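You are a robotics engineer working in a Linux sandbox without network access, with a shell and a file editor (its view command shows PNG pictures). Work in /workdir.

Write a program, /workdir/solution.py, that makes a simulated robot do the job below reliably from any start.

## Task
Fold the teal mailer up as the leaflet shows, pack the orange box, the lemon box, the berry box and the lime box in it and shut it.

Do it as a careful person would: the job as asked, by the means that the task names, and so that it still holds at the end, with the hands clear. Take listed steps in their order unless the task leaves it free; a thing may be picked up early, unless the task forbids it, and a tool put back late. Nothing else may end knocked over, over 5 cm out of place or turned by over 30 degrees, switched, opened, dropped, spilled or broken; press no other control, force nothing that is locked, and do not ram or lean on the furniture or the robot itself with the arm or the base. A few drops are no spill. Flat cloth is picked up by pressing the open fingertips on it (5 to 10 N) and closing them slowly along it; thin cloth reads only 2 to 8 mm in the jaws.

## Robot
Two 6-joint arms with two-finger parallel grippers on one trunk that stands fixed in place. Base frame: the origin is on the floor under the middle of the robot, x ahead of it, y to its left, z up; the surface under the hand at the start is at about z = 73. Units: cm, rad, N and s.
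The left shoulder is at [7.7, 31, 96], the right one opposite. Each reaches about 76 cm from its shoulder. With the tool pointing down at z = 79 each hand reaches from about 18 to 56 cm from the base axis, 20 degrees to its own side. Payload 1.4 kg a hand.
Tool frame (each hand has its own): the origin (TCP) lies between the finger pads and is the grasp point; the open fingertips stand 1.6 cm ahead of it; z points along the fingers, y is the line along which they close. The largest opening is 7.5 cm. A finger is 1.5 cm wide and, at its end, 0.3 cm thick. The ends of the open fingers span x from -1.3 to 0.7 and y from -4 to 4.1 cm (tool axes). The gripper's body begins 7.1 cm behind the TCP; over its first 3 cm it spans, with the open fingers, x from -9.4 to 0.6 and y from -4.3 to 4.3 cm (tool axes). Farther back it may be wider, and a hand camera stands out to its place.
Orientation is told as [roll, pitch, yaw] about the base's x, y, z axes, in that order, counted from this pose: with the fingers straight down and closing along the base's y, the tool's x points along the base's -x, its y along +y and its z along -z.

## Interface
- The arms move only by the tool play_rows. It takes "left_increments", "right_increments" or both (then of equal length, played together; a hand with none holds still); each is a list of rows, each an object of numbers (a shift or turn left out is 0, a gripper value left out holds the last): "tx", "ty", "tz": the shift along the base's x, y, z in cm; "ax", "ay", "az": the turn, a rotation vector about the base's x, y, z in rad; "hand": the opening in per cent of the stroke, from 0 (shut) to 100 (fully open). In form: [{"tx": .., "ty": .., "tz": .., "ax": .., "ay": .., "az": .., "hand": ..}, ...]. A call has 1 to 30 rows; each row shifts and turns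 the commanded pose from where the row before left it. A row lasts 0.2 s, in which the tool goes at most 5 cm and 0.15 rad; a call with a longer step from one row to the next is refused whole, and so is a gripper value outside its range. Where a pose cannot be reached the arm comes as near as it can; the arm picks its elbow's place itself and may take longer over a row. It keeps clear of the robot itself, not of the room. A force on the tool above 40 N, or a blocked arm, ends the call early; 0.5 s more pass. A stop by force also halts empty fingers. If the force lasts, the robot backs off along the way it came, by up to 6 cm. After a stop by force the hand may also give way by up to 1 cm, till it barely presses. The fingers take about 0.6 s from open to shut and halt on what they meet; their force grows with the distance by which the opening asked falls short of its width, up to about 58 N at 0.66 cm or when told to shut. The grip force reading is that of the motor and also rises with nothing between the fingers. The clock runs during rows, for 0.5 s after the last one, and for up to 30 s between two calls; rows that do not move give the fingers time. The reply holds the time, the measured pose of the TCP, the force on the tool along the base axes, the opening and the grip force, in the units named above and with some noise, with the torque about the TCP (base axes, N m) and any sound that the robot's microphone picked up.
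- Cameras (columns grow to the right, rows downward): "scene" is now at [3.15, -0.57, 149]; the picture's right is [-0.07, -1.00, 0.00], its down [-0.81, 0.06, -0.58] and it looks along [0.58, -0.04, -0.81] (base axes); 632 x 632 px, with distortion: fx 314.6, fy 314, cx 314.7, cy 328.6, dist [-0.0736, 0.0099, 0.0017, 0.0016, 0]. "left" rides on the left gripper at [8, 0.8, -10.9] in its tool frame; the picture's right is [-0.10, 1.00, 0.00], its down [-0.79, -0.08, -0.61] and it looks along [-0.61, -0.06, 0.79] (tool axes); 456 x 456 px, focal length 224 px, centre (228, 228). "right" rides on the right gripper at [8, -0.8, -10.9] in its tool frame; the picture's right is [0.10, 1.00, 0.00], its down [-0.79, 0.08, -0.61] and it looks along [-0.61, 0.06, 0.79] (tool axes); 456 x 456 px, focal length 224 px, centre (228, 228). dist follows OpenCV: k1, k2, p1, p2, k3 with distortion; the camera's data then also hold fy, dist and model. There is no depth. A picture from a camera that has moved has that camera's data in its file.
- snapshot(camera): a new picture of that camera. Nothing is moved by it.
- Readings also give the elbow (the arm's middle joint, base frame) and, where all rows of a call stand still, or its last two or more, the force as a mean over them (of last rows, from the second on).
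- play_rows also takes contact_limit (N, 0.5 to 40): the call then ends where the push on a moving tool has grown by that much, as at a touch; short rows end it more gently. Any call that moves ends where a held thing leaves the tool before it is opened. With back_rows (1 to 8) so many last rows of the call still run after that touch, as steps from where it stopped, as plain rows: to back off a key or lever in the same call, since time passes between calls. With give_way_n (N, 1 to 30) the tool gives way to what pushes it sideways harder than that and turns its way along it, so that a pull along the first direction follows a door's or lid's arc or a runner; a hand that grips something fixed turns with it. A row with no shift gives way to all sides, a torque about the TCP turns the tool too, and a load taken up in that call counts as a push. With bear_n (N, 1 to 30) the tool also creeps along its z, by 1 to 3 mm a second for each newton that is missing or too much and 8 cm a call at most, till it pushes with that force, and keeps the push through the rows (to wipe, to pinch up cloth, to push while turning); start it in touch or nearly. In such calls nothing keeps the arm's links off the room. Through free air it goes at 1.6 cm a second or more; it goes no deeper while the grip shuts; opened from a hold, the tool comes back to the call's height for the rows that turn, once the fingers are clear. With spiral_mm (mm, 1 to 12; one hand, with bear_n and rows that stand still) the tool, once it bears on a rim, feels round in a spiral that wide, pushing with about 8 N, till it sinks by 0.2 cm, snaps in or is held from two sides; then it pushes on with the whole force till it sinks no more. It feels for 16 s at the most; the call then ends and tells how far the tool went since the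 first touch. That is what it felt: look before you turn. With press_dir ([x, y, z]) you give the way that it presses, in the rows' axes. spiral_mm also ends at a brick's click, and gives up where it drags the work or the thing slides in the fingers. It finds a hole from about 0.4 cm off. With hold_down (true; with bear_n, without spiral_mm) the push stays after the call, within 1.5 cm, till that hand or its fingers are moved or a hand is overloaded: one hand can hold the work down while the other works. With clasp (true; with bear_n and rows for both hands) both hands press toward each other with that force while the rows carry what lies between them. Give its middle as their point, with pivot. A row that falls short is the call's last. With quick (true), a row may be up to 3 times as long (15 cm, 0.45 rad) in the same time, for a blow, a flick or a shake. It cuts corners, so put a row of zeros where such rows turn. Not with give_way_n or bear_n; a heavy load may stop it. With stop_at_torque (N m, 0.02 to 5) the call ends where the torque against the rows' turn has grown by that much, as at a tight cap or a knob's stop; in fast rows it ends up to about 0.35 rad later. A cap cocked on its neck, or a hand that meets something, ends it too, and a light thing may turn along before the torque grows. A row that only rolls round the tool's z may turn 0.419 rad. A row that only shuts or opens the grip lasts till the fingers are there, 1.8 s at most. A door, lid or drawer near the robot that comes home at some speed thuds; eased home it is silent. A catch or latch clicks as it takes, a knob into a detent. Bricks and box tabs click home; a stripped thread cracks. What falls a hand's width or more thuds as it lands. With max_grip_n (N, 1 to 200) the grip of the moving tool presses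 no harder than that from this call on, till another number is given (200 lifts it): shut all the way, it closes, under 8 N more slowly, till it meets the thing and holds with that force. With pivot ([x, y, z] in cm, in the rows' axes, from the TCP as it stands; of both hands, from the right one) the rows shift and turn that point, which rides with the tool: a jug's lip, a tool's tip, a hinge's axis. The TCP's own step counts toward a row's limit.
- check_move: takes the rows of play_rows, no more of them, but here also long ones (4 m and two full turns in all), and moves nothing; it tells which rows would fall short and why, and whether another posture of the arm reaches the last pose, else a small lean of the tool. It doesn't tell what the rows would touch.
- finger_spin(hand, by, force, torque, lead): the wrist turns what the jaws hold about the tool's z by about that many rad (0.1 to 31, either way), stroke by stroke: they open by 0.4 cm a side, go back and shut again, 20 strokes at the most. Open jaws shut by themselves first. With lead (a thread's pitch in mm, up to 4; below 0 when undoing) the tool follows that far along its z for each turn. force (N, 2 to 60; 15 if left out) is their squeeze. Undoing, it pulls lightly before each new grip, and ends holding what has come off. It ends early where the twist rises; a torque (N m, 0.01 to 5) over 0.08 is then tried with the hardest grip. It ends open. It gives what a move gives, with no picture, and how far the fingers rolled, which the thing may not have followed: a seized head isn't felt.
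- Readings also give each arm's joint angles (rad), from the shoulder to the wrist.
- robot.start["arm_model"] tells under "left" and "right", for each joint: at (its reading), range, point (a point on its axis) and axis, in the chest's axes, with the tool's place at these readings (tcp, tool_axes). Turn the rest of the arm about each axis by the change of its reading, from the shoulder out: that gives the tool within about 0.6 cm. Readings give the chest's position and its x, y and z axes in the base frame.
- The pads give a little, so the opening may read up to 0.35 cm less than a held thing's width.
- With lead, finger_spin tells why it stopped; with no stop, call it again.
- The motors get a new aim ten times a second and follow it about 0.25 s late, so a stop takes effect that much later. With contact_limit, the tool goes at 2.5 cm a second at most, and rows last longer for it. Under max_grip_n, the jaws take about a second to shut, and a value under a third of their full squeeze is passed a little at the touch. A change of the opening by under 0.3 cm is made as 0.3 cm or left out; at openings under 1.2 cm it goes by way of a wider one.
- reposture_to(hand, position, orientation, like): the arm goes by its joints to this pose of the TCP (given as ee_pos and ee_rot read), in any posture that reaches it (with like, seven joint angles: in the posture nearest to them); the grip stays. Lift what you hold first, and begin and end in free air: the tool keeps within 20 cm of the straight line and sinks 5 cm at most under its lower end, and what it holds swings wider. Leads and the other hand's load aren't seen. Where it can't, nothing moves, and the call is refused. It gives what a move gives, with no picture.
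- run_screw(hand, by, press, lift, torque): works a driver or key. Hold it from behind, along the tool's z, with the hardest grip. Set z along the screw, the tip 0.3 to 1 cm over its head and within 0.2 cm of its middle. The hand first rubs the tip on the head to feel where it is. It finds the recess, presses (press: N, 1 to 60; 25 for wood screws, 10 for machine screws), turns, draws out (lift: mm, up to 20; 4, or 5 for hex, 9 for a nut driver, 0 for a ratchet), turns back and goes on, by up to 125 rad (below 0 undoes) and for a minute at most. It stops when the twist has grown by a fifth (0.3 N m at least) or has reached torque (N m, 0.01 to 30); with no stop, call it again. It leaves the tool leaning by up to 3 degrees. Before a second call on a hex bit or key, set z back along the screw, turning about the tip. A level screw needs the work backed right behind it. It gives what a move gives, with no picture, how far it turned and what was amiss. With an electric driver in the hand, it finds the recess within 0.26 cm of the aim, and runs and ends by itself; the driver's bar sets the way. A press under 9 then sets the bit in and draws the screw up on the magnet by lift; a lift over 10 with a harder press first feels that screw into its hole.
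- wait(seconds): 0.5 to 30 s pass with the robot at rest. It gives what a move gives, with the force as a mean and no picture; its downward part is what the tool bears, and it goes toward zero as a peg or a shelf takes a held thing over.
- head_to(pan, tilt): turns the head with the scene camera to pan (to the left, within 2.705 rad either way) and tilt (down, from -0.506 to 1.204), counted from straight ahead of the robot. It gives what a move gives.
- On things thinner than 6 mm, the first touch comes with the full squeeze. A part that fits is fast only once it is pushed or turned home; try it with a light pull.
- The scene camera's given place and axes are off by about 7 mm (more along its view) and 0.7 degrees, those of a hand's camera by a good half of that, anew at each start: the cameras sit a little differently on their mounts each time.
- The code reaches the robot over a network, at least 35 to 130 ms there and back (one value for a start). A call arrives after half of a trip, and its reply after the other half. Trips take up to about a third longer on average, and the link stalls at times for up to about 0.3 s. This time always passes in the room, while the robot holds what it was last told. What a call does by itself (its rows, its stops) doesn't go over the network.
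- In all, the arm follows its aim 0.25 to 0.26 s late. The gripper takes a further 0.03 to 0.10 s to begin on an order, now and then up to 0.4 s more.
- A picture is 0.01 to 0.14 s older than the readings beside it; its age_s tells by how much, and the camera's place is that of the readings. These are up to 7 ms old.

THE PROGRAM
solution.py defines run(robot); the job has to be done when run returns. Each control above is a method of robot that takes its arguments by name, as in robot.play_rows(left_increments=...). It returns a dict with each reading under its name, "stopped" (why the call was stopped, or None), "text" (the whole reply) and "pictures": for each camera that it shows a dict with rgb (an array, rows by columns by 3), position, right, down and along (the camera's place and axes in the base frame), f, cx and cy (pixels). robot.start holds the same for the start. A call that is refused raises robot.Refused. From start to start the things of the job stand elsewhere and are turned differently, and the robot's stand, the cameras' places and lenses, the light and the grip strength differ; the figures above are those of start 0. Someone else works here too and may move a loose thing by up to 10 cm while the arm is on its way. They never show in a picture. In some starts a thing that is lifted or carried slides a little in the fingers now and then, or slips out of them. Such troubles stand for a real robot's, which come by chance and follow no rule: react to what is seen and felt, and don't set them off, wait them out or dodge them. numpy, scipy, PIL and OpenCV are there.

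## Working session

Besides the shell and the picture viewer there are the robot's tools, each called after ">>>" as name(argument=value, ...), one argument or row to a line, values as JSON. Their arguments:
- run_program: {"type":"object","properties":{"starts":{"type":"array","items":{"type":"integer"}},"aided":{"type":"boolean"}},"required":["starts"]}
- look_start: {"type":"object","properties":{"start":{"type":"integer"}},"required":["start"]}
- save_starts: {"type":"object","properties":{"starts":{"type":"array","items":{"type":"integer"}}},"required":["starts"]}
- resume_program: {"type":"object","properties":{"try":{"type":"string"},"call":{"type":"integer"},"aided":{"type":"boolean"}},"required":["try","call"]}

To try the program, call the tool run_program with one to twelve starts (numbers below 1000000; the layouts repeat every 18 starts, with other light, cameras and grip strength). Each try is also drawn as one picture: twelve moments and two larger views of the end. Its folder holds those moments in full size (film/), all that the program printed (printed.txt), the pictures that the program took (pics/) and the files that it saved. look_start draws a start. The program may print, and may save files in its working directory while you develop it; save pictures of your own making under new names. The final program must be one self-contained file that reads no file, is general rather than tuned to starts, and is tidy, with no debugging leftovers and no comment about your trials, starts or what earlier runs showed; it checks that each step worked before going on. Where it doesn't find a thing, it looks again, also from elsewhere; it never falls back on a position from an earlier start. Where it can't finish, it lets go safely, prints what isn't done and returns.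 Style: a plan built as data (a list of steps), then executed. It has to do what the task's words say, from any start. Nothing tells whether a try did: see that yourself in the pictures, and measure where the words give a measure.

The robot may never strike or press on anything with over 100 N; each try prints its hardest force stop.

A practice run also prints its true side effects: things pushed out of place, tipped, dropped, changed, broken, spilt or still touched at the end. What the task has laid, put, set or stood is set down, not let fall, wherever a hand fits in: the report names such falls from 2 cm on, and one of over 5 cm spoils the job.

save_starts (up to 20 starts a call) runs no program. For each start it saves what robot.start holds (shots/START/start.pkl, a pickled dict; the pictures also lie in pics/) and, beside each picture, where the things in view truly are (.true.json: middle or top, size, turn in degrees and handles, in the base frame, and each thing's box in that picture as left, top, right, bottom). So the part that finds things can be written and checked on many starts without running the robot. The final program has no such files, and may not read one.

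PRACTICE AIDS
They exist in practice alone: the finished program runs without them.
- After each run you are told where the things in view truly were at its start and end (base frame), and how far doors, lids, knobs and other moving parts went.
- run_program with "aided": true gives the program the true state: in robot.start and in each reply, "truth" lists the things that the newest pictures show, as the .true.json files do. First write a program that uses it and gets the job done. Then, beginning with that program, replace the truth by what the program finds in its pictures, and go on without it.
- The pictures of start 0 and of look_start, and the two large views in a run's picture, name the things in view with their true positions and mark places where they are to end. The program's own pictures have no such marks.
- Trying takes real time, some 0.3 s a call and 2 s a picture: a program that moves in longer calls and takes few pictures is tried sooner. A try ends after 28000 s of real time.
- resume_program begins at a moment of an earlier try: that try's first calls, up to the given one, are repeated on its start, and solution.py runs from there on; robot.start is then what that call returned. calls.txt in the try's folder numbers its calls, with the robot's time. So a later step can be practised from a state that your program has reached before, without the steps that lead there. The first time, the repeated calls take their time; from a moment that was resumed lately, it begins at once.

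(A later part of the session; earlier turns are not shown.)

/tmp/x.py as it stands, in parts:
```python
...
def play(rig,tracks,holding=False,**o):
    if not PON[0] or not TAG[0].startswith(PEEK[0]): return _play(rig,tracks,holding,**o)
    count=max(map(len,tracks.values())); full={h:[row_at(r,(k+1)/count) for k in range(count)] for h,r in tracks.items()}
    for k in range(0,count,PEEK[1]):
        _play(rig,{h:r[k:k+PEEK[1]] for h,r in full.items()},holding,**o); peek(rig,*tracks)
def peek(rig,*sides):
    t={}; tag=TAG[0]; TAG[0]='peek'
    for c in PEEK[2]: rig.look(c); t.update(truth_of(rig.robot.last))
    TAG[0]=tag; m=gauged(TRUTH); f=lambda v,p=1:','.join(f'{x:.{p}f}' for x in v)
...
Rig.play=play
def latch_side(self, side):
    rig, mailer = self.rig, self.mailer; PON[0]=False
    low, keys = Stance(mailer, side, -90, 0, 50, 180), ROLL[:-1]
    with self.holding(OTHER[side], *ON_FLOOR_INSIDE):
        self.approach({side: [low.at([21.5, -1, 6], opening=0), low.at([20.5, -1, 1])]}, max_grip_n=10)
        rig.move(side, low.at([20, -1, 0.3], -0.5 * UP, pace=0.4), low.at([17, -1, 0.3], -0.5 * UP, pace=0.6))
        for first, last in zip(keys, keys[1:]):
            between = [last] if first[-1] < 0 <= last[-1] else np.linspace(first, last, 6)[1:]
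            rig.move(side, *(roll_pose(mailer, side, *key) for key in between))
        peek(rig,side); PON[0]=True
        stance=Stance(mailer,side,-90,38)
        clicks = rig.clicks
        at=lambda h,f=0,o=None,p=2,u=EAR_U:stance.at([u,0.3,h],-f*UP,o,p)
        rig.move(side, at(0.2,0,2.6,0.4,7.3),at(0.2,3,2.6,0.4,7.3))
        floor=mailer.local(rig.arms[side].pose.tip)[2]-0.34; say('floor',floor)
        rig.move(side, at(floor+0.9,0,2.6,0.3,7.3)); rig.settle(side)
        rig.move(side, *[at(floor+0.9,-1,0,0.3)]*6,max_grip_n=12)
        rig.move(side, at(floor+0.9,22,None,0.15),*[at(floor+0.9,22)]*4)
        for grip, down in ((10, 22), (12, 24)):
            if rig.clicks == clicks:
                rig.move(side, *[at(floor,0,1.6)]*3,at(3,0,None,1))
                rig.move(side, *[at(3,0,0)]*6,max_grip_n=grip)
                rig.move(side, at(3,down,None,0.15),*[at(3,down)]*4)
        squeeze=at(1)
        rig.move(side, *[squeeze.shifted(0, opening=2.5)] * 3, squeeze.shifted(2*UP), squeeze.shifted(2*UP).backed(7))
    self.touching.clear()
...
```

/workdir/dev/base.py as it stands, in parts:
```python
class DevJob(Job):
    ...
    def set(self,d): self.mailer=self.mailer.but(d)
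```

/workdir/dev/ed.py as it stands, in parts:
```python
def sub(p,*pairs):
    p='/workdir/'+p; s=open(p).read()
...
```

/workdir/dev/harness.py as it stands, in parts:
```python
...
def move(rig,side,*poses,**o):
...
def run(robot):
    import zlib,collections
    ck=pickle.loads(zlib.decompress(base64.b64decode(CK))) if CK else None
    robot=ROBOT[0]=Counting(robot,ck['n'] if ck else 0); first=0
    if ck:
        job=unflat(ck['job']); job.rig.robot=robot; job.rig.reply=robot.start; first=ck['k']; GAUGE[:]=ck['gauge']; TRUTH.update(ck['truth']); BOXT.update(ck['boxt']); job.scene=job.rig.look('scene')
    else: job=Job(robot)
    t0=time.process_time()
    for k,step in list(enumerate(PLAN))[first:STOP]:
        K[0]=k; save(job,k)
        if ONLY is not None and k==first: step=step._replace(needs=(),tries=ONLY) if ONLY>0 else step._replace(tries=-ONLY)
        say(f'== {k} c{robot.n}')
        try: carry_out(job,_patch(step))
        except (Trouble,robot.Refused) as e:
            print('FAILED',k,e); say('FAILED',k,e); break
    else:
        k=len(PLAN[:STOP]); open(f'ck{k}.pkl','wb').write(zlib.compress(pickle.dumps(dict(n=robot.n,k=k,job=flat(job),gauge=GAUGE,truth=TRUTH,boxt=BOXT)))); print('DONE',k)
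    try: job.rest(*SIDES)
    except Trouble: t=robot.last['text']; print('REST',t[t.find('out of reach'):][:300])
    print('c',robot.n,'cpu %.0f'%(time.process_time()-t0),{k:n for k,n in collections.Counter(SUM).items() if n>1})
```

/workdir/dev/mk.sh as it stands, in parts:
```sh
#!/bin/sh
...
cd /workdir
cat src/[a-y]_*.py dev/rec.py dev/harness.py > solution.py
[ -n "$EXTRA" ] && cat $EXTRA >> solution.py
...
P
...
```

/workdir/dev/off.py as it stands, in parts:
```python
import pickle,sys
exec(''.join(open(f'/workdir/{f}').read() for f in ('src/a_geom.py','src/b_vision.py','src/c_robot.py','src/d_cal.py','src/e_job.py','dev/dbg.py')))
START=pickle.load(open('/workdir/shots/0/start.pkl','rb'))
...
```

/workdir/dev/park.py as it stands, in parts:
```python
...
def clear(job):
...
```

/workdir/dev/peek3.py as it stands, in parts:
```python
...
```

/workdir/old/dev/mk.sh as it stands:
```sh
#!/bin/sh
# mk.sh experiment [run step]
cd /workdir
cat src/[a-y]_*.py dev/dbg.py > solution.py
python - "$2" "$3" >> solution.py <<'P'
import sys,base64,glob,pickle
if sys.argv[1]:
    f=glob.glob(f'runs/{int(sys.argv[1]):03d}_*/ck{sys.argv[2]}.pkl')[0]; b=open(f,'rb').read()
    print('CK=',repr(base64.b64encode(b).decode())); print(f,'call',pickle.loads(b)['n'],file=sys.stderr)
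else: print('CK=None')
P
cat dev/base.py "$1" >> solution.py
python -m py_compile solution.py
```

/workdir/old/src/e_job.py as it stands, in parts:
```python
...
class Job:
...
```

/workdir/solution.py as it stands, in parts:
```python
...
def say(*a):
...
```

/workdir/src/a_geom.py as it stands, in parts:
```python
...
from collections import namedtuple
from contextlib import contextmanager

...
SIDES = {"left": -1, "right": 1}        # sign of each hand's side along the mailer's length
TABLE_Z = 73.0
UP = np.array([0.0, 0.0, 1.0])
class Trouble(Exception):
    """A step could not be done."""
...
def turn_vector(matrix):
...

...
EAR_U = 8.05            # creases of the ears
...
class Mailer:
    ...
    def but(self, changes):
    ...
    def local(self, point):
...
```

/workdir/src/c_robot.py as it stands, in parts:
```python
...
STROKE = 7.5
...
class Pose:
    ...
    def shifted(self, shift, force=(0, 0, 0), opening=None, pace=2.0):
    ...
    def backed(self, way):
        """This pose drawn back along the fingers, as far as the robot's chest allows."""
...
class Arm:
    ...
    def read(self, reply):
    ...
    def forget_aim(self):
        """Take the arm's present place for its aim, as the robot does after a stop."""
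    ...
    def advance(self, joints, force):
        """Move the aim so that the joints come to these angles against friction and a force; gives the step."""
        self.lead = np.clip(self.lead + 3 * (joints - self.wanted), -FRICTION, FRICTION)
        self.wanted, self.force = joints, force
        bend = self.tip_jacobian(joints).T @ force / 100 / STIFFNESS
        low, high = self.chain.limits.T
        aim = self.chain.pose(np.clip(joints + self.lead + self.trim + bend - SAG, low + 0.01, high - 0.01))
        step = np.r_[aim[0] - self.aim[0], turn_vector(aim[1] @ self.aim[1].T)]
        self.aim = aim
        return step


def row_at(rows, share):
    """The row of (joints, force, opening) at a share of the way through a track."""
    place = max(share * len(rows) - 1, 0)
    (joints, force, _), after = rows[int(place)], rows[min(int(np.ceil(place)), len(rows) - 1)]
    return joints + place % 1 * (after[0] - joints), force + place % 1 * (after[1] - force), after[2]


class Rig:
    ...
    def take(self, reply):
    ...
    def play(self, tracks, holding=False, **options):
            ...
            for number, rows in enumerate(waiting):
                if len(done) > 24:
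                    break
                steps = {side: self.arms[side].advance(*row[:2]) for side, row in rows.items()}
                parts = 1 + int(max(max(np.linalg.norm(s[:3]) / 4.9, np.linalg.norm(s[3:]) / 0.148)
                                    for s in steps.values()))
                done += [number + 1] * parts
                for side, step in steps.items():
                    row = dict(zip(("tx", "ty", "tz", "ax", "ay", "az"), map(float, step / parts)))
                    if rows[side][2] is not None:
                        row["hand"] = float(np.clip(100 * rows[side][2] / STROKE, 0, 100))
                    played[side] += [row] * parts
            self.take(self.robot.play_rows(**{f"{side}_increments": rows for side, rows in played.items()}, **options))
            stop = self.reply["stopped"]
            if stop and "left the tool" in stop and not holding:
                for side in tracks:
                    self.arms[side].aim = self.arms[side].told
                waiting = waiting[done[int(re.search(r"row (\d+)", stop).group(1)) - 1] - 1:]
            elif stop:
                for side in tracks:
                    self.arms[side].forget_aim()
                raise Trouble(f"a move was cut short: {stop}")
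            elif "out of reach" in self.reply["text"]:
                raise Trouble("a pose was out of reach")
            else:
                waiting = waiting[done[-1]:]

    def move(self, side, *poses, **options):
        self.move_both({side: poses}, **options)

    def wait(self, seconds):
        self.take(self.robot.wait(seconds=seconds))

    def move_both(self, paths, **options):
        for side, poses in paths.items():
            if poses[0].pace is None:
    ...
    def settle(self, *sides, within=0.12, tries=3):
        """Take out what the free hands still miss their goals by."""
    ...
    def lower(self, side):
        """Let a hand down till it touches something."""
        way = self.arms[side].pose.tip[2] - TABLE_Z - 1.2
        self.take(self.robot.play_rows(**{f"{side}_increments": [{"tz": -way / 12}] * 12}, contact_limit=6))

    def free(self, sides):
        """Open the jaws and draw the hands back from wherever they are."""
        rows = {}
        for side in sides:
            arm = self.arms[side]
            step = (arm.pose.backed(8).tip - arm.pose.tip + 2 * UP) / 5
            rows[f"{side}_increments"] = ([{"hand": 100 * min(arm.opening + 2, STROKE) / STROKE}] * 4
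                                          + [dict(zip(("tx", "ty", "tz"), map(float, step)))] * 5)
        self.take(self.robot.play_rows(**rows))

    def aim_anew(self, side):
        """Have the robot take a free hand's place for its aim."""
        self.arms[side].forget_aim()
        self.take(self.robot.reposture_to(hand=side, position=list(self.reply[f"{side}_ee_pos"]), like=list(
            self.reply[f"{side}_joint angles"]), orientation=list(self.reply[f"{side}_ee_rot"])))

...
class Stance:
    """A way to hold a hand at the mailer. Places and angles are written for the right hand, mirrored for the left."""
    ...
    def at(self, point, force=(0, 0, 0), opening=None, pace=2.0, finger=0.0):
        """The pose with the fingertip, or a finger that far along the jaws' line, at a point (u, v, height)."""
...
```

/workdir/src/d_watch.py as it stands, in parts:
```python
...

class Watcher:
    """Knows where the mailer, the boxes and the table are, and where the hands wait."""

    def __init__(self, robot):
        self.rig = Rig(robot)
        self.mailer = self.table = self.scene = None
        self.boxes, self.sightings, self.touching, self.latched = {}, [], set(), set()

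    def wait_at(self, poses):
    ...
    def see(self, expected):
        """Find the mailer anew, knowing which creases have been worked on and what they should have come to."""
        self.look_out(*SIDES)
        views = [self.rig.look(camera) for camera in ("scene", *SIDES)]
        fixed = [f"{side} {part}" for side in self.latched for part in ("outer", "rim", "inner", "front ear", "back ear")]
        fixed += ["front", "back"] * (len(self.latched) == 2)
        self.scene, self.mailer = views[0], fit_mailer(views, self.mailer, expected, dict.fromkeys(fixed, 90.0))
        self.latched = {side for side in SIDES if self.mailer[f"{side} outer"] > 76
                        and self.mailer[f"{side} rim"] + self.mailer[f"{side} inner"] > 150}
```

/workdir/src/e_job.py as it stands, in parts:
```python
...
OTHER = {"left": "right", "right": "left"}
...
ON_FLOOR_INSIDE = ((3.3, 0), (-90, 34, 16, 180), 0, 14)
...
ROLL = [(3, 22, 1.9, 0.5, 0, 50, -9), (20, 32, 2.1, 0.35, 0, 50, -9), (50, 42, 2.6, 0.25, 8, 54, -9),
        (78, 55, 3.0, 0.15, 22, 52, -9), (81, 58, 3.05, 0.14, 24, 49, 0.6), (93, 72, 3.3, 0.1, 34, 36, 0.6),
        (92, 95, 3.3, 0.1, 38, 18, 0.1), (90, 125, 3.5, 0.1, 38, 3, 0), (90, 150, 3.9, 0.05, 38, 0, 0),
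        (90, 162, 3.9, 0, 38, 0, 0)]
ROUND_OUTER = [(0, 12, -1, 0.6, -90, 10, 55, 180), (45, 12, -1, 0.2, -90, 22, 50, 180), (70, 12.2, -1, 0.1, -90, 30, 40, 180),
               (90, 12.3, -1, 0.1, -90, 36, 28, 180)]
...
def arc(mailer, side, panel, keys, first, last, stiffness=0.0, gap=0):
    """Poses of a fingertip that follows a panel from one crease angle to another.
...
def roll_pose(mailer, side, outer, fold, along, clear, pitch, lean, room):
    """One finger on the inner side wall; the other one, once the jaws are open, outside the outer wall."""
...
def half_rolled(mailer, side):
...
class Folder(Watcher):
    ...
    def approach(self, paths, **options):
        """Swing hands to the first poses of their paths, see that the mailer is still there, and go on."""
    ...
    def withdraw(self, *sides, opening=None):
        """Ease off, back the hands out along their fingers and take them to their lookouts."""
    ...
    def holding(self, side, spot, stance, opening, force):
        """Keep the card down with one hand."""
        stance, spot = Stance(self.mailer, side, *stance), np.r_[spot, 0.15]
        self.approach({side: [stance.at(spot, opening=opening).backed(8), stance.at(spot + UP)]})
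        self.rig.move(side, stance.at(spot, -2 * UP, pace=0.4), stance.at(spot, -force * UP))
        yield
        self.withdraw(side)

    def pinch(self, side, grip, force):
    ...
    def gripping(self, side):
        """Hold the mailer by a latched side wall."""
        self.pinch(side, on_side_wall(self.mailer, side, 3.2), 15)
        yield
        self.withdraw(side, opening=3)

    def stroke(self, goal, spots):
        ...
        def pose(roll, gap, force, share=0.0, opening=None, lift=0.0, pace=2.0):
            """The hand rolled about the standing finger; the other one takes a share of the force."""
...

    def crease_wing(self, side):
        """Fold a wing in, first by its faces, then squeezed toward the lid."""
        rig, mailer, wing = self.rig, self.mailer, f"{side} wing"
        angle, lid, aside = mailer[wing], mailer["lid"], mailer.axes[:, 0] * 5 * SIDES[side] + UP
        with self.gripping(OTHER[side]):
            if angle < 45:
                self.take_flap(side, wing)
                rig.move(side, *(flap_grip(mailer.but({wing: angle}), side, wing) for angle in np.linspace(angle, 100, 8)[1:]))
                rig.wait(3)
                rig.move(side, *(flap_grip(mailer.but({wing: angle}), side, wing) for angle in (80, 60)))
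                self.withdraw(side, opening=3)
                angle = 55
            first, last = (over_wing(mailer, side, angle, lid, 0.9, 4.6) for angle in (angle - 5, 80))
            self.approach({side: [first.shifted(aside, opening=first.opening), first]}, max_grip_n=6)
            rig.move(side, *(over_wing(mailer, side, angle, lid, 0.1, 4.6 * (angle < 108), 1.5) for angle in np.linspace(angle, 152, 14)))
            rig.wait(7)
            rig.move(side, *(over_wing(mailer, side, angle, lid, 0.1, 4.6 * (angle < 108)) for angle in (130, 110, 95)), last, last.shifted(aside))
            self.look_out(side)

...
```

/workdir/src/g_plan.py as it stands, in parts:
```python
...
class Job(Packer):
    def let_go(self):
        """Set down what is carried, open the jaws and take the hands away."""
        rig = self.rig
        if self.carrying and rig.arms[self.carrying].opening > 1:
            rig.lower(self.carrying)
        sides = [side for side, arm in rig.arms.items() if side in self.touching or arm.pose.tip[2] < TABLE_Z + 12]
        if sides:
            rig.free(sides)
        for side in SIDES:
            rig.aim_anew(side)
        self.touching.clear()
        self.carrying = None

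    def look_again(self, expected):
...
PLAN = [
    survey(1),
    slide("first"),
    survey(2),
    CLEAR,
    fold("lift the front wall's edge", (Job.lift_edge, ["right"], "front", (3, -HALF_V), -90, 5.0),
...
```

```bash
cd /workdir && python3 - <<'P'
exec(open('dev/ed.py').read())
sub('src/c_robot.py',
("""                for side in tracks:
                    self.arms[side].aim = self.arms[side].told
                waiting = waiting[done[int(re.search(r"row (\\d+)", stop).group(1)) - 1] - 1:]
            elif stop:
                for side in tracks:
                    self.arms[side].forget_aim()
""","""                waiting = waiting[done[int(re.search(r"row (\\d+)", stop).group(1)) - 1] - 1:]
                for arm in self.arms.values():
                    arm.aim = arm.told
                for side in self.arms.keys() - tracks.keys():
                    self.play({side: [(self.arms[side].wanted, self.arms[side].force, None)] * 2})
            elif stop:
                for arm in self.arms.values():
                    arm.forget_aim()
"""),
("""                    row = dict(zip(("tx", "ty", "tz", "ax", "ay", "az"), map(float, step / parts)))
                    if rows[side][2] is not None:
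                        row["hand"] = float(np.clip(100 * rows[side][2] / STROKE, 0, 100))
                    played[side] += [row] * parts
""","""                    played[side] += increments(step, parts, rows[side][2])
"""),
("""        step = np.r_[aim[0] - self.aim[0], turn_vector(aim[1] @ self.aim[1].T)]
""","""        return self.aim_at(aim)

    def aim_at(self, aim):
        step = np.r_[aim[0] - self.aim[0], turn_vector(aim[1] @ self.aim[1].T)]
"""),
("""def row_at(rows, share):""","""def increments(step, parts, opening=None):
    \"\"\"The rows that make a step (shift and turn) in equal parts.\"\"\"
    row = dict(zip(("tx", "ty", "tz", "ax", "ay", "az"), map(float, step / parts)))
    return [row if opening is None else row | {"hand": float(np.clip(100 * opening / STROKE, 0, 100))}] * parts


def row_at(rows, share):"""),
("""            step = (arm.pose.backed(8).tip - arm.pose.tip + 2 * UP) / 5
            rows[f"{side}_increments"] = ([{"hand": 100 * min(arm.opening + 2, STROKE) / STROKE}] * 4
                                          + [dict(zip(("tx", "ty", "tz"), map(float, step)))] * 5)
""","""            rows[f"{side}_increments"] = (increments(arm.aim_at(arm.told), 8, arm.opening + 2)
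                                          + increments(arm.pose.backed(8).tip - arm.pose.tip + 2 * UP, 5))
"""),
("""contact_limit=6))
""","""contact_limit=6))
        for arm in self.arms.values():
            arm.forget_aim()
"""),
)
s=open('src/e_job.py').read()
a=s.index('    def latch_side'); b=s.index('    def crease_wing')
s=s[:a]+'''    def roll_side(self, side):
        """Roll a side wall up and over the ears, till the jaws stand astride it."""
        rig, mailer = self.rig, self.mailer
        low, keys = Stance(mailer, side, -90, 0, 50, 180), ROLL
        if half_rolled(mailer, side):
            way, keys = arc(mailer, side, f"{side} outer", ROUND_OUTER, mailer[f"{side} outer"] - 15, 90, 0.1, -7), ROLL[6:]
            self.approach({side: [way[0].shifted(6 * UP + 2 * low.frame[:, 0], opening=7), way[0]]}, max_grip_n=10)
            rig.move(side, *way, roll_pose(mailer, side, *keys[0]))
        else:
            self.approach({side: [low.at([21.5, -1, 6], opening=0), low.at([20.5, -1, 1])]}, max_grip_n=10)
            rig.move(side, low.at([20, -1, 0.3], -0.5 * UP, pace=0.4), low.at([17, -1, 0.3], -0.5 * UP, pace=0.6))
        for first, last in zip(keys, keys[1:]):
            between = [last] if first[-1] < 0 <= last[-1] else np.linspace(first, last, 6)[1:]
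            rig.move(side, *(roll_pose(mailer, side, *key) for key in between))

    def latch_side(self, side):
        """Roll a side over, squeeze it flat at its foot and rub it down till its tabs click into the floor."""
        rig, mailer, clicks = self.rig, self.mailer, self.rig.clicks

        def astride(height, down=0, opening=None, pace=2.0, u=EAR_U):
            return Stance(mailer, side, -90, 38).at([u, 0.3, height], -down * UP, opening, pace)

        def rub(height, grip):
            rig.move(side, *[astride(height, -1, 0, 0.3)] * 6, max_grip_n=grip)
            rig.move(side, astride(height, 22, pace=0.15), *[astride(height, 22)] * 4)
            rig.move(side, *[astride(height - 1, opening=1.6)] * 3, astride(3, pace=1))

        with self.holding(OTHER[side], *ON_FLOOR_INSIDE):
            if stands(mailer, side):
                self.approach({side: [astride(3, opening=3).backed(6), astride(3)]})
            else:
                self.roll_side(side)
                rig.move(side, astride(0.2, 0, 2.6, 0.4, 7.3), astride(0.2, 3, pace=0.4, u=7.3))
                height = mailer.local(rig.arms[side].pose.tip)[2] + 0.55
                rig.move(side, astride(height, pace=0.3, u=7.3))
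                rig.settle(side)
                rub(height, 12)
            for grip in (10, 12, 8):
                if rig.clicks == clicks:
                    rub(3, grip)
            if rig.clicks > clicks:
                self.clicked.add(side)
            rig.move(side, *[astride(3, opening=2.5)] * 2, astride(3).backed(7))
        self.touching.clear()

'''+s[b:]
s=s.replace("""(90, 150, 3.9, 0.05, 38, 0, 0),
        (90, 162, 3.9, 0, 38, 0, 0)]""","(90, 150, 3.9, 0.05, 38, 0, 0)]")
open('src/e_job.py','w').write(s)
sub('src/d_watch.py',
("""        self.latched = {side for side in SIDES if self.mailer[f"{side} outer"] > 76
                        and self.mailer[f"{side} rim"] + self.mailer[f"{side} inner"] > 150}""",
"""        standing = {side for side in SIDES if stands(self.mailer, side)}
        self.mailer = self.mailer.but({f"{side} {part}": 90.0 for side in standing for part in ("rim", "inner")})
        self.latched = standing & self.clicked"""),
("self.boxes, self.sightings, self.touching, self.latched = {}, [], set(), set()","self.boxes, self.sightings = {}, []\n        self.touching, self.clicked, self.latched = set(), set(), set()"),
("class Watcher:",'''def stands(mailer, side):
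    """Whether a side wall stays up by itself, which it does only with its tabs in their slots."""
    return mailer[f"{side} outer"] > 76


class Watcher:'''))
sub('dev/harness.py',("job.rig.robot=robot;","job.rig.robot=robot; job.__dict__.setdefault('clicked',set(job.latched));"))
P
cat > /tmp/e.py <<'P'
_ls=Job.latch_side; N=[0]
def latch_side(self, side):
    N[0]+=1; PON[0]=N[0]>1
    if N[0]>1: return _ls(self,side)
    with self.holding(OTHER[side], *ON_FLOOR_INSIDE):
        self.roll_side(side); self.rig.wait(8); self.withdraw(side,opening=3)
PLAN[13]=PLAN[13]._replace(action=(latch_side,'right')); Job.latch_side=latch_side
PEEK=('latch_side',5,['scene'],('x','y','yaw','right outer','right rim','right inner')); ONLY=2
P
cat dev/peek3.py /tmp/e.py > /tmp/x.py; EXTRA=/tmp/x.py sh dev/mk.sh 0 14 119_start3 c405
```

```text
runs/119_start3/ckc405.pkl call 405
```

>>> resume_program(
  try="119_start3",
  call=404,
  aided=true,
)

```text
start 3: the program ran to its end; ended at 922 s after 100 calls; force stops 0; side effects: none; picture: runs/124_start3/film.png
truly, at the start (base frame, cm): teal mailer middle [43.3, -1.9, 73.1], turned -56.0 degrees; orange box middle [56.4, 30.6, 73.9], turned -11.0 degrees; teal mailer inside top [43.6, -1.6, 73.2], turned -56.0 degrees; lemon box middle [47.3, -26.7, 73.9], turned -168.0 degrees; berry box middle [69.2, 22.3, 73.9], turned 143.0 degrees; lime box middle [60.8, -21.5, 73.9], turned -82.0 degrees; teal mailer left inner wall middle [34.2, 11.5, 73.1], turned to -0.0 degrees (shut 90.0, open 0.0); teal mailer left wall top middle [35.7, 9.3, 73.1], turned to -0.0 degrees (shut 90.0, open 0.0); teal mailer left outer wall middle [37.2, 7.1, 73.1], turned to -0.0 degrees (shut 90.0, open 0.0); teal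 mailer left back ear middle [43.6, 10.6, 73.1], turned to 0.0 degrees (shut 90.0, open 0.0); teal mailer left front ear middle [31.6, 2.5, 73.1], turned to -0.0 degrees (shut 90.0, open 0.0); teal mailer left lid wing middle [50.4, 14.1, 73.1], turned to 0.0 degrees (shut 90.0, open 0.0); teal mailer front wall middle [37.2, -6.0, 73.1], turned to 0.0 degrees (shut 90.0, open 0.0); teal mailer back wall middle [49.4, 2.3, 73.1], turned to -0.0 degrees (shut 90.0, open 0.0); teal mailer lid middle [55.4, 6.4, 73.1], turned to -0.0 degrees (shut 90.0, open 0.0); teal mailer right front ear middle [43.0, -14.3, 73.1], turned to -0.0 degrees (shut 90.0, open 0.0)
truly, at the end (base frame, cm): teal mailer middle [38.1, 2.9, 73.1], turned -92.0 degrees; orange box middle [56.4, 30.6, 73.9], turned -11.0 degrees; teal mailer inside top [38.5, 2.9, 73.2], turned -92.0 degrees; lemon box middle [47.3, -26.7, 73.9], turned -168.0 degrees; berry box middle [38.5, 30.1, 73.9], turned -179.0 degrees; lime box middle [39.3, -31.5, 73.9], turned 1.0 degrees; flask cup middle [52.5, -60.0, 89.6], turned -90.0 degrees; cracked liner middle [54.5, -44.0, 81.7], turned 90.0 degrees; teal mailer left inner wall middle [38.8, 19.0, 73.3], turned to 1.1 degrees (shut 90.0, open 0.0); flask casing middle [52.5, -60.0, 80.5], turned -90.0 degrees; teal mailer left lid wing middle [44.3, 11.9, 83.0], turned to 0.1 degrees (shut 90.0, open 0.0); teal mailer left wall top middle [38.7, 16.4, 73.2], turned to 1.2 degrees (shut 90.0, open 0.0); mill crank middle [54.0, 55.3, 76.1], turned -90.0 degrees; teal mailer left front ear middle [35.4, 11.7, 75.6], turned to 71.1 degrees (shut 90.0, open 0.0); ring burr middle [48.5, 63.5, 74.3], turned -120.0 degrees; teal mailer left outer wall middle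 [38.5, 13.7, 73.1], turned to 0.8 degrees (shut 90.0, open 0.0)
truly, parts that move: teal mailer left inner wall turns from 90 (shut) to 0 (open) degrees: -0 at the start, -0 to 1.1 on the way, 1.1 at the end; teal mailer left wall top turns from 90 (shut) to 0 (open) degrees: -0 at the start, -0.4 to 1.2 on the way, 1.2 at the end; teal mailer left outer wall turns from 90 (shut) to 0 (open) degrees: -0 at the start, -0.2 to 2.9 on the way, 0.8 at the end; teal mailer left back ear turns from 90 (shut) to 0 (open) degrees: 0 at the start, 0 to 82.1 on the way, 81.8 at the end; teal mailer left front ear turns from 90 (shut) to 0 (open) degrees: -0 at the start, -0 to 88.1 on the way, 71.1 at the end; teal mailer left lid wing turns from 90 (shut) to 0 (open) degrees: 0 at the start, 0 to 0.1 on the way, 0.1 at the end; teal mailer front wall turns from 90 (shut) to 0 (open) degrees: 0 at the start, 0 to 92.1 on the way, 85.8 at the end; teal mailer back wall turns from 90 (shut) to 0 (open) degrees: -0 at the start, -0 to 92.2 on the way, 85.6 at the end
roll the right side over and latch it: a move was cut short: stopped in row 2 (right hand): the arm was blocked; the commanded pose is now the measured one
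FAILED 13 could not roll the right side over and latch it
c 505 cpu 8 {'latch_side right': 2}
```

```bash
cd /workdir && cat runs/124_start3/log.txt | cut -c1-200 | grep -v "^ *[0-9]* l "
```

```text
== 13 c406
[c406 t809] latch_side right
     -> front=93 back=88 lid=-4 tuck=2 lfe=82 lbe=86 lw=-2 rfe=86 rbe=88 ro=48 rr=45 ri=45 rw=-2 x=42.3 y=2.4 yaw=-89 ERR lfe-6 rr-14 ri+19
[c433 t861] latch_side right
   446 r 16.4,-2.5,12.6 e0.1,-0.1,-0.4 o7.2 F-0,-1,2 x=42.4 y=2.5 yaw=-89 rr=58 ri=26
   448 r 12.8,-1.1,10.6 e0.1,-0.1,-0.4 o6.9 F-0,-0,1 x=42.4 y=2.5 yaw=-89 ro=50 rr=58 ri=26
   450 r 11.5,-0.5,10.4 e0.1,-0.0,-0.3 o6.9 F0,-0,2 x=42.4 y=2.5 yaw=-89 ro=50 rr=58 ri=26
   452 r 10.3,-0.6,6.6 e0.1,-0.1,-0.4 o6.9 F1,0,2 x=42.4 y=2.5 yaw=-89 ro=50 rr=58 ri=26
   454 r 9.5,-0.8,4.4 e0.1,-0.3,-0.3 o6.9 F-0,-1,0 x=42.4 y=2.5 yaw=-89 ro=44 rr=63 ri=27
   456 r 9.4,-0.4,4.5 e-0.0,0.1,-0.1 o6.9 F-0,1,-2 x=42.4 y=2.5 yaw=-89 ro=44 rr=58 ri=26
   458 r 9.5,-0.7,4.5 e0.1,-0.2,-0.2 o6.9 F0,1,-1 x=42.4 y=2.5 yaw=-89 ro=44 rr=58 ri=26
   460 r 9.3,-0.3,4.9 e-0.1,0.2,0.2 o6.9 F-0,1,-2 x=42.4 y=2.5 yaw=-89 ro=44 rr=58 ri=26
   462 r 8.3,-0.5,6.0 e-0.1,0.2,0.3 o6.9 F-0,3,-2 x=42.5 y=2.5 yaw=-89 ro=55 rr=58 ri=26
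   464 r 6.3,-0.5,6.6 e-0.3,0.1,0.4 o6.9 F2,0,-3 x=42.5 y=2.5 yaw=-89 ro=81 rr=58 ri=26
   466 r 6.0,-0.4,5.4 e-0.1,0.3,0.2 o5.1 F2,-2,2 x=42.5 y=2.5 yaw=-89 ro=91 rr=58 ri=26
   468 r 6.6,-0.4,4.8 e0.1,0.3,0.1 o4.3 F2,-3,1 x=42.5 y=2.5 yaw=-89 ro=88 rr=67 ri=27
   470 r 6.8,-0.4,3.8 e0.2,0.3,0.2 o3.6 F2,-1,1 x=42.5 y=2.5 yaw=-89 ro=88 rr=87 ri=34
   472 r 7.0,-0.3,2.6 e0.1,0.4,0.4 o2.6 F2,-2,2 x=42.5 y=2.4 yaw=-89 ro=90 rr=100 ri=45
   474 r 7.2,0.6,1.3 e0.1,0.2,0.4 o2.6 F2,-3,2 x=42.5 y=2.4 yaw=-89 ro=90 rr=102 ri=53
   476 r 7.1,0.5,0.5 e0.0,-0.1,-0.1 o2.6 F3,-4,6 x=42.5 y=2.4 yaw=-89 ro=90 rr=102 ri=56
   478 r 7.2,0.6,1.0 e0.1,-0.0,-0.3 o2.6 F1,-0,-3 x=42.5 y=2.4 yaw=-89 ro=90 rr=101 ri=55
   480 r 7.0,0.6,1.5 e-0.1,-0.0,0.1 o2.6 F-2,2,-1 x=42.5 y=2.4 yaw=-89 ro=90 rr=101 ri=54
   482 r 7.0,0.6,1.4 e-0.1,-0.0,0.1 o2.6 F1,-0,1 x=42.5 y=2.4 yaw=-89 ro=90 rr=101 ri=53
   484 r 7.7,0.7,1.5 e-0.2,0.1,0.1 o1.7 F-1,1,-2 x=42.5 y=2.4 yaw=-89 ro=90 rr=92 ri=72
   486 r 7.7,0.7,1.5 e-0.2,0.1,0.1 o1.7 F-0,2,-2 x=42.5 y=2.4 yaw=-89 ro=90 rr=91 ri=74
   488 r 7.9,-0.1,0.7 e0.1,-0.7,-0.7 o1.5 F-1,1,17 x=42.5 y=2.4 yaw=-89 ro=90 rr=87 ri=80
     STOP 489 stopped in row 2 (right hand): the arm was blocked; the comm ([42.31, -4.61, 75.97], [0.8, -0.7, 0.8], 1.32)
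     !! c489 a move was cut short: stopped in row 2 (right hand): the arm 
     -> front=87 tuck=0 lfe=74 lbe=84 lr=2 li=2 lw=-4 rfe=88 ro=50 rr=56 ri=56 x=38.0 yaw=-92 ERR lw-4 ri+6
FAILED 13 could not roll the right side over and latch it
```

```bash
cd /workdir && sed -n 1337p runs/091_start0/solution.py; cat > /tmp/e.py <<'P'
def latch_side(self, side):
    rig,mailer=self.rig,self.mailer; PON[0]=False
    def astride(height, down=0, opening=None, pace=2.0, u=EAR_U):
        return Stance(mailer, side, -90, 38).at([u, 0.3, height], -down * UP, opening, pace)
    def pk(t): say(t,rig.reply['right_gripper_force']); peek(rig,side)
    with self.holding(OTHER[side], *ON_FLOOR_INSIDE):
        self.roll_side(side)
        rig.move(side, astride(0.2, 0, 2.6, 0.4, 7.3), astride(0.2, 3, pace=0.4, u=7.3)); pk('floor')
        height = mailer.local(rig.arms[side].pose.tip)[2] + 0.3
        rig.move(side, astride(height, pace=0.3, u=7.3)); rig.settle(side); pk('up')
        for g in (6,12,18,25,35,50):
            rig.move(side, *[astride(height, 0, 0, 0.3)] * 8, max_grip_n=g); pk(g)
            if rig.arms[side].opening<0.8: break
        rig.move(side, *[astride(height, 0, 1.6, 0.3)] * 4); pk('open')
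        self.withdraw(side,opening=3)
PLAN[13]=PLAN[13]._replace(action=(latch_side,'right')); Job.latch_side=latch_side
PEEK=('latch_side',5,['scene'],('right outer','right rim','right inner')); ONLY=1
P
cat dev/peek3.py /tmp/e.py > /tmp/x.py; EXTRA=/tmp/x.py sh dev/mk.sh 0 14 119_start3 c405
```

```text
            for grip, down, sink in ((22, -3, 0), (6, 9, 0), (6, 14, .5), (6, 18, 1), (10, 0, 0), (10, 22, 1)):runs/119_start3/ckc405.pkl call 405
```

>>> resume_program(
  try="119_start3",
  call=404,
  aided=true,
)

```text
start 3: the program ran to its end; ended at 873 s after 42 calls; force stops 0; side effects: none; picture: runs/125_start3/film.png
truly, at the start (base frame, cm): teal mailer middle [43.3, -1.9, 73.1], turned -56.0 degrees; orange box middle [56.4, 30.6, 73.9], turned -11.0 degrees; teal mailer inside top [43.6, -1.6, 73.2], turned -56.0 degrees; lemon box middle [47.3, -26.7, 73.9], turned -168.0 degrees; berry box middle [69.2, 22.3, 73.9], turned 143.0 degrees; lime box middle [60.8, -21.5, 73.9], turned -82.0 degrees; teal mailer left inner wall middle [34.2, 11.5, 73.1], turned to -0.0 degrees (shut 90.0, open 0.0); teal mailer left wall top middle [35.7, 9.3, 73.1], turned to -0.0 degrees (shut 90.0, open 0.0); teal mailer left outer wall middle [37.2, 7.1, 73.1], turned to -0.0 degrees (shut 90.0, open 0.0); teal mailer left back ear middle [43.6, 10.6, 73.1], turned to 0.0 degrees (shut 90.0, open 0.0); teal mailer left front ear middle [31.6, 2.5, 73.1], turned to -0.0 degrees (shut 90.0, open 0.0); teal mailer left lid wing middle [50.4, 14.1, 73.1], turned to 0.0 degrees (shut 90.0, open 0.0); teal mailer front wall middle [37.2, -6.0, 73.1], turned to 0.0 degrees (shut 90.0, open 0.0); teal mailer back wall middle [49.4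, 2.3, 73.1], turned to -0.0 degrees (shut 90.0, open 0.0); teal mailer lid middle [55.4, 6.4, 73.1], turned to -0.0 degrees (shut 90.0, open 0.0); teal mailer right front ear middle [43.0, -14.3, 73.1], turned to -0.0 degrees (shut 90.0, open 0.0)
truly, at the end (base frame, cm): teal mailer middle [42.4, 2.5, 73.1], turned -89.0 degrees; orange box middle [56.4, 30.6, 73.9], turned -11.0 degrees; teal mailer inside top [42.8, 2.5, 73.2], turned -89.0 degrees; lemon box middle [47.3, -26.7, 73.9], turned -168.0 degrees; berry box middle [38.5, 30.1, 73.9], turned -179.0 degrees; lime box middle [39.3, -31.5, 73.9], turned 1.0 degrees; flask cup middle [52.5, -60.0, 89.6], turned -90.0 degrees; cracked liner middle [54.5, -44.0, 81.7], turned 90.0 degrees; flask casing middle [52.5, -60.0, 80.5], turned -90.0 degrees; teal mailer left inner wall middle [42.0, 18.7, 73.1], turned to 0.4 degrees (shut 90.0, open 0.0); mill crank middle [54.0, 55.3, 76.1], turned -90.0 degrees; teal mailer left lid wing middle [47.9, 11.9, 83.0], turned to 0.1 degrees (shut 90.0, open 0.0); teal mailer left wall top middle [42.1, 16.1, 73.1], turned to -0.4 degrees (shut 90.0, open 0.0); ring burr middle [48.5, 63.5, 74.3], turned -120.0 degrees; teal mailer left front ear middle [39.3, 10.6, 75.5], turned to 87.7 degrees (shut 90.0, open 0.0); teal mailer left outer wall middle [42.1, 13.3, 73.1], turned to 0.2 degrees (shut 90.0, open 0.0)
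truly, parts that move: teal mailer left inner wall turns from 90 (shut) to 0 (open) degrees: -0 at the start, -0 to 0.4 on the way, 0.4 at the end; teal mailer left wall top turns from 90 (shut) to 0 (open) degrees: -0 at the start, -0.4 to -0 on the way, -0.4 at the end; teal mailer left outer wall turns from 90 (shut) to 0 (open) degrees: -0 at the start, -0 to 0.2 on the way, 0.2 at the end; teal mailer left back ear turns from 90 (shut) to 0 (open) degrees: 0 at the start, 0 to 82 on the way, 82 at the end; teal mailer left front ear turns from 90 (shut) to 0 (open) degrees: -0 at the start, -0 to 87.7 on the way, 87.7 at the end; teal mailer left lid wing turns from 90 (shut) to 0 (open) degrees: 0 at the start, 0 to 0.1 on the way, 0.1 at the end; teal mailer front wall turns from 90 (shut) to 0 (open) degrees: 0 at the start, 0 to 87.7 on the way, 86.9 at the end; teal mailer back wall turns from 90 (shut) to 0 (open) degrees: -0 at the start, -0 to 86.2 on the way, 85.3 at the end
FAILED 13 could not roll the right side over and latch it
c 447 cpu 4 {}
```

```bash
cd /workdir && cat runs/125_start3/log.txt | cut -c1-200 | grep -v "^ *[0-9]* l "
```

```text
== 13 c406
[c406 t809] latch_side right
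floor 0.2
   427 r 7.3,0.6,0.5 e-0.0,-0.2,-0.1 o2.5 F3,-4,6 ro=90 rr=103 ri=56
up 0.5
   431 r 7.3,0.7,1.2 e-0.0,-0.1,0.1 o2.5 F-1,-1,2 ro=90 rr=102 ri=54
6 4.0
   433 r 7.7,0.8,1.2 e-0.4,0.0,0.1 o1.9 F-3,2,0 ro=89 rr=99 ri=65
12 9.0
   435 r 7.8,0.8,1.2 e-0.3,0.0,0.1 o1.6 F1,1,-0 ro=90 rr=87 ri=80
18 18.6
   437 r 8.2,0.8,1.3 e0.1,0.1,0.2 o0.6 F-1,1,0 ro=90 rr=73 ri=108
open 0.2
   439 r 8.3,0.8,1.3 e0.2,0.1,0.2 o1.6 F0,0,-1 ro=89 rr=76 ri=98
     -> front=92 back=88 lid=-3 lfe=94 lbe=87 lw=-2 rfe=88 rbe=80 ro=50 rr=58 ri=58 rw=-3 x=42.5 y=2.4 yaw=-89 ERR lfe+6 lbe+5
FAILED 13 could not roll the right side over and latch it
```

```bash
cd /workdir && python3 - <<'P'
exec(open('dev/ed.py').read())
s=open('src/c_robot.py').read()
a=s.index('            stop = self.reply["stopped"]'); b=s.index('    def move(self, side')
s=s[:a]+'''            stop = self.reply["stopped"]
            if stop:
                self.recover(tracks)
                if holding or "left the tool" not in stop:
                    for side in tracks:
                        self.arms[side].forget_aim()
                    raise Trouble(f"a move was cut short: {stop}")
                waiting = waiting[done[int(re.search(r"row (\\d+)", stop).group(1)) - 1] - 1:]
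            elif "out of reach" in self.reply["text"]:
                raise Trouble("a pose was out of reach")
            else:
                waiting = waiting[done[-1]:]

    def recover(self, moving):
        """A stop leaves both arms aiming at where they are: have one that stood still take up its push again."""
        for arm in self.arms.values():
            arm.aim = arm.told
        for side, arm in self.arms.items():
            if side not in moving and arm.force.any():
                self.play({side: [(arm.wanted, arm.force * share, None) for share in (0.5, 1)]})

'''+s[b:]
a=s.index('    def free(self, sides)'); b=s.index('    def aim_anew')
s=s[:a]+'''    def free(self, side):
        """Ease off, open the jaws a little and draw a hand back from wherever it is."""
        arm = self.arms[side]
        rows = increments(arm.aim_at(arm.told), 8, arm.opening + 2) + increments(arm.pose.backed(8).tip - arm.pose.tip + 2 * UP, 5)
        self.take(self.robot.play_rows(**{f"{side}_increments": rows}))
        arm.forget_aim()
        if self.reply["stopped"]:
            self.recover([side])

'''+s[b:]
s=s.replace('''contact_limit=6))
        for arm in self.arms.values():
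            arm.forget_aim()
''','''contact_limit=6))
        self.recover(SIDES)
''')
open('src/c_robot.py','w').write(s)
sub('src/g_plan.py',("""        sides = [side for side, arm in rig.arms.items() if side in self.touching or arm.pose.tip[2] < TABLE_Z + 12]
        if sides:
            rig.free(sides)
""","""        for side in sorted(SIDES, key=lambda side: side == self.holder):
            if side in self.touching or rig.arms[side].pose.tip[2] < TABLE_Z + 12:
                rig.free(side)
"""),("        self.carrying = None\n","        self.carrying = self.holder = None\n"))
sub('src/d_watch.py',("self.mailer = self.table = self.scene = None","self.mailer = self.table = self.scene = self.holder = None"))
sub('src/a_geom.py',("import contextmanager","import contextmanager, suppress"))
sub('src/e_job.py',
("""stance.at(spot, -force * UP))
        yield
""","""stance.at(spot, -force * UP))
        self.holder = side
        yield
"""),
("""3.2), 15)
        yield
""","""3.2), 15)
        self.holder = side
        yield
"""),
("""            rig.move(side, astride(height, 22, pace=0.15), *[astride(height, 22)] * 4)
""","""            with suppress(Trouble):
                rig.move(side, astride(height, 21, pace=0.15), *[astride(height, 21)] * 4)
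"""),
("astride(height, -1, 0, 0.3)] * 6, max_grip_n=grip)","astride(height, 0, 0, 0.3)] * 6, max_grip_n=grip)"),
("""                rub(height, 12)
            for grip in (10, 12, 8):""","""                rig.move(side, *[astride(height, -1, 0, 0.3)] * 8, max_grip_n=26)
                rub(height, 8)
            for grip in (9, 11, 7):"""),
)
sub('dev/harness.py',("job.__dict__.setdefault('clicked',set(job.latched));","job.__dict__.setdefault('clicked',set(job.latched)); job.holder=None;"))
P
cat > /tmp/e.py <<'P'
_rs=Job.roll_side
def roll_side(self,side): PON[0]=False; _rs(self,side); PON[0]=True
Job.roll_side=roll_side; PON[0]=False
PEEK=('latch_side',30,['scene'],('x','y','yaw','right outer','right rim','right inner','left outer','left rim','left inner')); ONLY=2
P
cat dev/peek3.py /tmp/e.py > /tmp/x.py; EXTRA=/tmp/x.py sh dev/mk.sh 0 15 119_start3 c405
```

```text
runs/119_start3/ckc405.pkl call 405
```

>>> resume_program(
  try="119_start3",
  call=404,
  aided=true,
)

```text
start 3: the program ran to its end; ended at 1009 s after 155 calls; force stops 0; side effects: none; picture: runs/126_start3/film.png
truly, at the start (base frame, cm): teal mailer middle [43.3, -1.9, 73.1], turned -56.0 degrees; orange box middle [56.4, 30.6, 73.9], turned -11.0 degrees; teal mailer inside top [43.6, -1.6, 73.2], turned -56.0 degrees; lemon box middle [47.3, -26.7, 73.9], turned -168.0 degrees; berry box middle [69.2, 22.3, 73.9], turned 143.0 degrees; lime box middle [60.8, -21.5, 73.9], turned -82.0 degrees; teal mailer left inner wall middle [34.2, 11.5, 73.1], turned to -0.0 degrees (shut 90.0, open 0.0); teal mailer left wall top middle [35.7, 9.3, 73.1], turned to -0.0 degrees (shut 90.0, open 0.0); teal mailer left outer wall middle [37.2, 7.1, 73.1], turned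 to -0.0 degrees (shut 90.0, open 0.0); teal mailer left back ear middle [43.6, 10.6, 73.1], turned to 0.0 degrees (shut 90.0, open 0.0); teal mailer left front ear middle [31.6, 2.5, 73.1], turned to -0.0 degrees (shut 90.0, open 0.0); teal mailer left lid wing middle [50.4, 14.1, 73.1], turned to 0.0 degrees (shut 90.0, open 0.0); teal mailer front wall middle [37.2, -6.0, 73.1], turned to 0.0 degrees (shut 90.0, open 0.0); teal mailer back wall middle [49.4, 2.3, 73.1], turned to -0.0 degrees (shut 90.0, open 0.0); teal mailer lid middle [55.4, 6.4, 73.1], turned to -0.0 degrees (shut 90.0, open 0.0); teal mailer right front ear middle [43.0, -14.3, 73.1], turned to -0.0 degrees (shut 90.0, open 0.0)
truly, at the end (base frame, cm): teal mailer middle [41.6, 2.4, 73.1], turned -90.0 degrees; orange box middle [56.4, 30.6, 73.9], turned -11.0 degrees; teal mailer inside top [42.0, 2.3, 73.2], turned -90.0 degrees; lemon box middle [47.3, -26.7, 73.9], turned -168.0 degrees; berry box middle [38.5, 30.1, 73.9], turned -179.0 degrees; lime box middle [39.3, -31.5, 73.9], turned 1.0 degrees; flask cup middle [52.5, -60.0, 89.6], turned -90.0 degrees; cracked liner middle [54.5, -44.0, 81.7], turned 90.0 degrees; flask casing middle [52.5, -60.0, 80.5], turned -90.0 degrees; mill crank middle [54.0, 55.3, 76.1], turned -90.0 degrees; teal mailer left lid wing middle [46.7, 11.6, 83.0], turned to 0.1 degrees (shut 90.0, open 0.0); ring burr middle [48.5, 63.5, 74.3], turned -120.0 degrees; teal mailer left wall top middle [41.7, 10.4, 78.1], turned to 95.0 degrees (shut 90.0, open 0.0); teal mailer left outer wall middle [41.7, 10.7, 75.6], turned to 89.5 degrees (shut 90.0, open 0.0); teal mailer left inner wall middle [41.7, 10.1, 75.6], turned to 84.1 degrees (shut 90.0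, open 0.0); teal mailer right lid wing middle [46.6, -7.0, 83.0], turned to 0.9 degrees (shut 90.0, open 0.0)
truly, parts that move: teal mailer left inner wall turns from 90 (shut) to 0 (open) degrees: -0 at the start, -0 to 107.5 on the way, 84.1 at the end; teal mailer left wall top turns from 90 (shut) to 0 (open) degrees: -0 at the start, -0.4 to 102.1 on the way, 95 at the end; teal mailer left outer wall turns from 90 (shut) to 0 (open) degrees: -0 at the start, -0.2 to 90.5 on the way, 89.5 at the end; teal mailer left back ear turns from 90 (shut) to 0 (open) degrees: 0 at the start, 0 to 90 on the way, 89.4 at the end; teal mailer left front ear turns from 90 (shut) to 0 (open) degrees: -0 at the start, -0 to 110.7 on the way, 89.4 at the end; teal mailer left lid wing turns from 90 (shut) to 0 (open) degrees: 0 at the start, 0 to 0.1 on the way, 0.1 at the end; teal mailer front wall turns from 90 (shut) to 0 (open) degrees: 0 at the start, 0 to 91.5 on the way, 90.7 at the end; teal mailer back wall turns from 90 (shut) to 0 (open) degrees: -0 at the start, -0 to 89.3 on the way, 89.3 at the end
roll the left side over and latch it: a move was cut short: stopped in row 5 (right hand): the arm was blocked (hand on something outside); the commanded pose is now the measured one
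DONE 15
c 560 cpu 15 {'latch_side left': 2}
```

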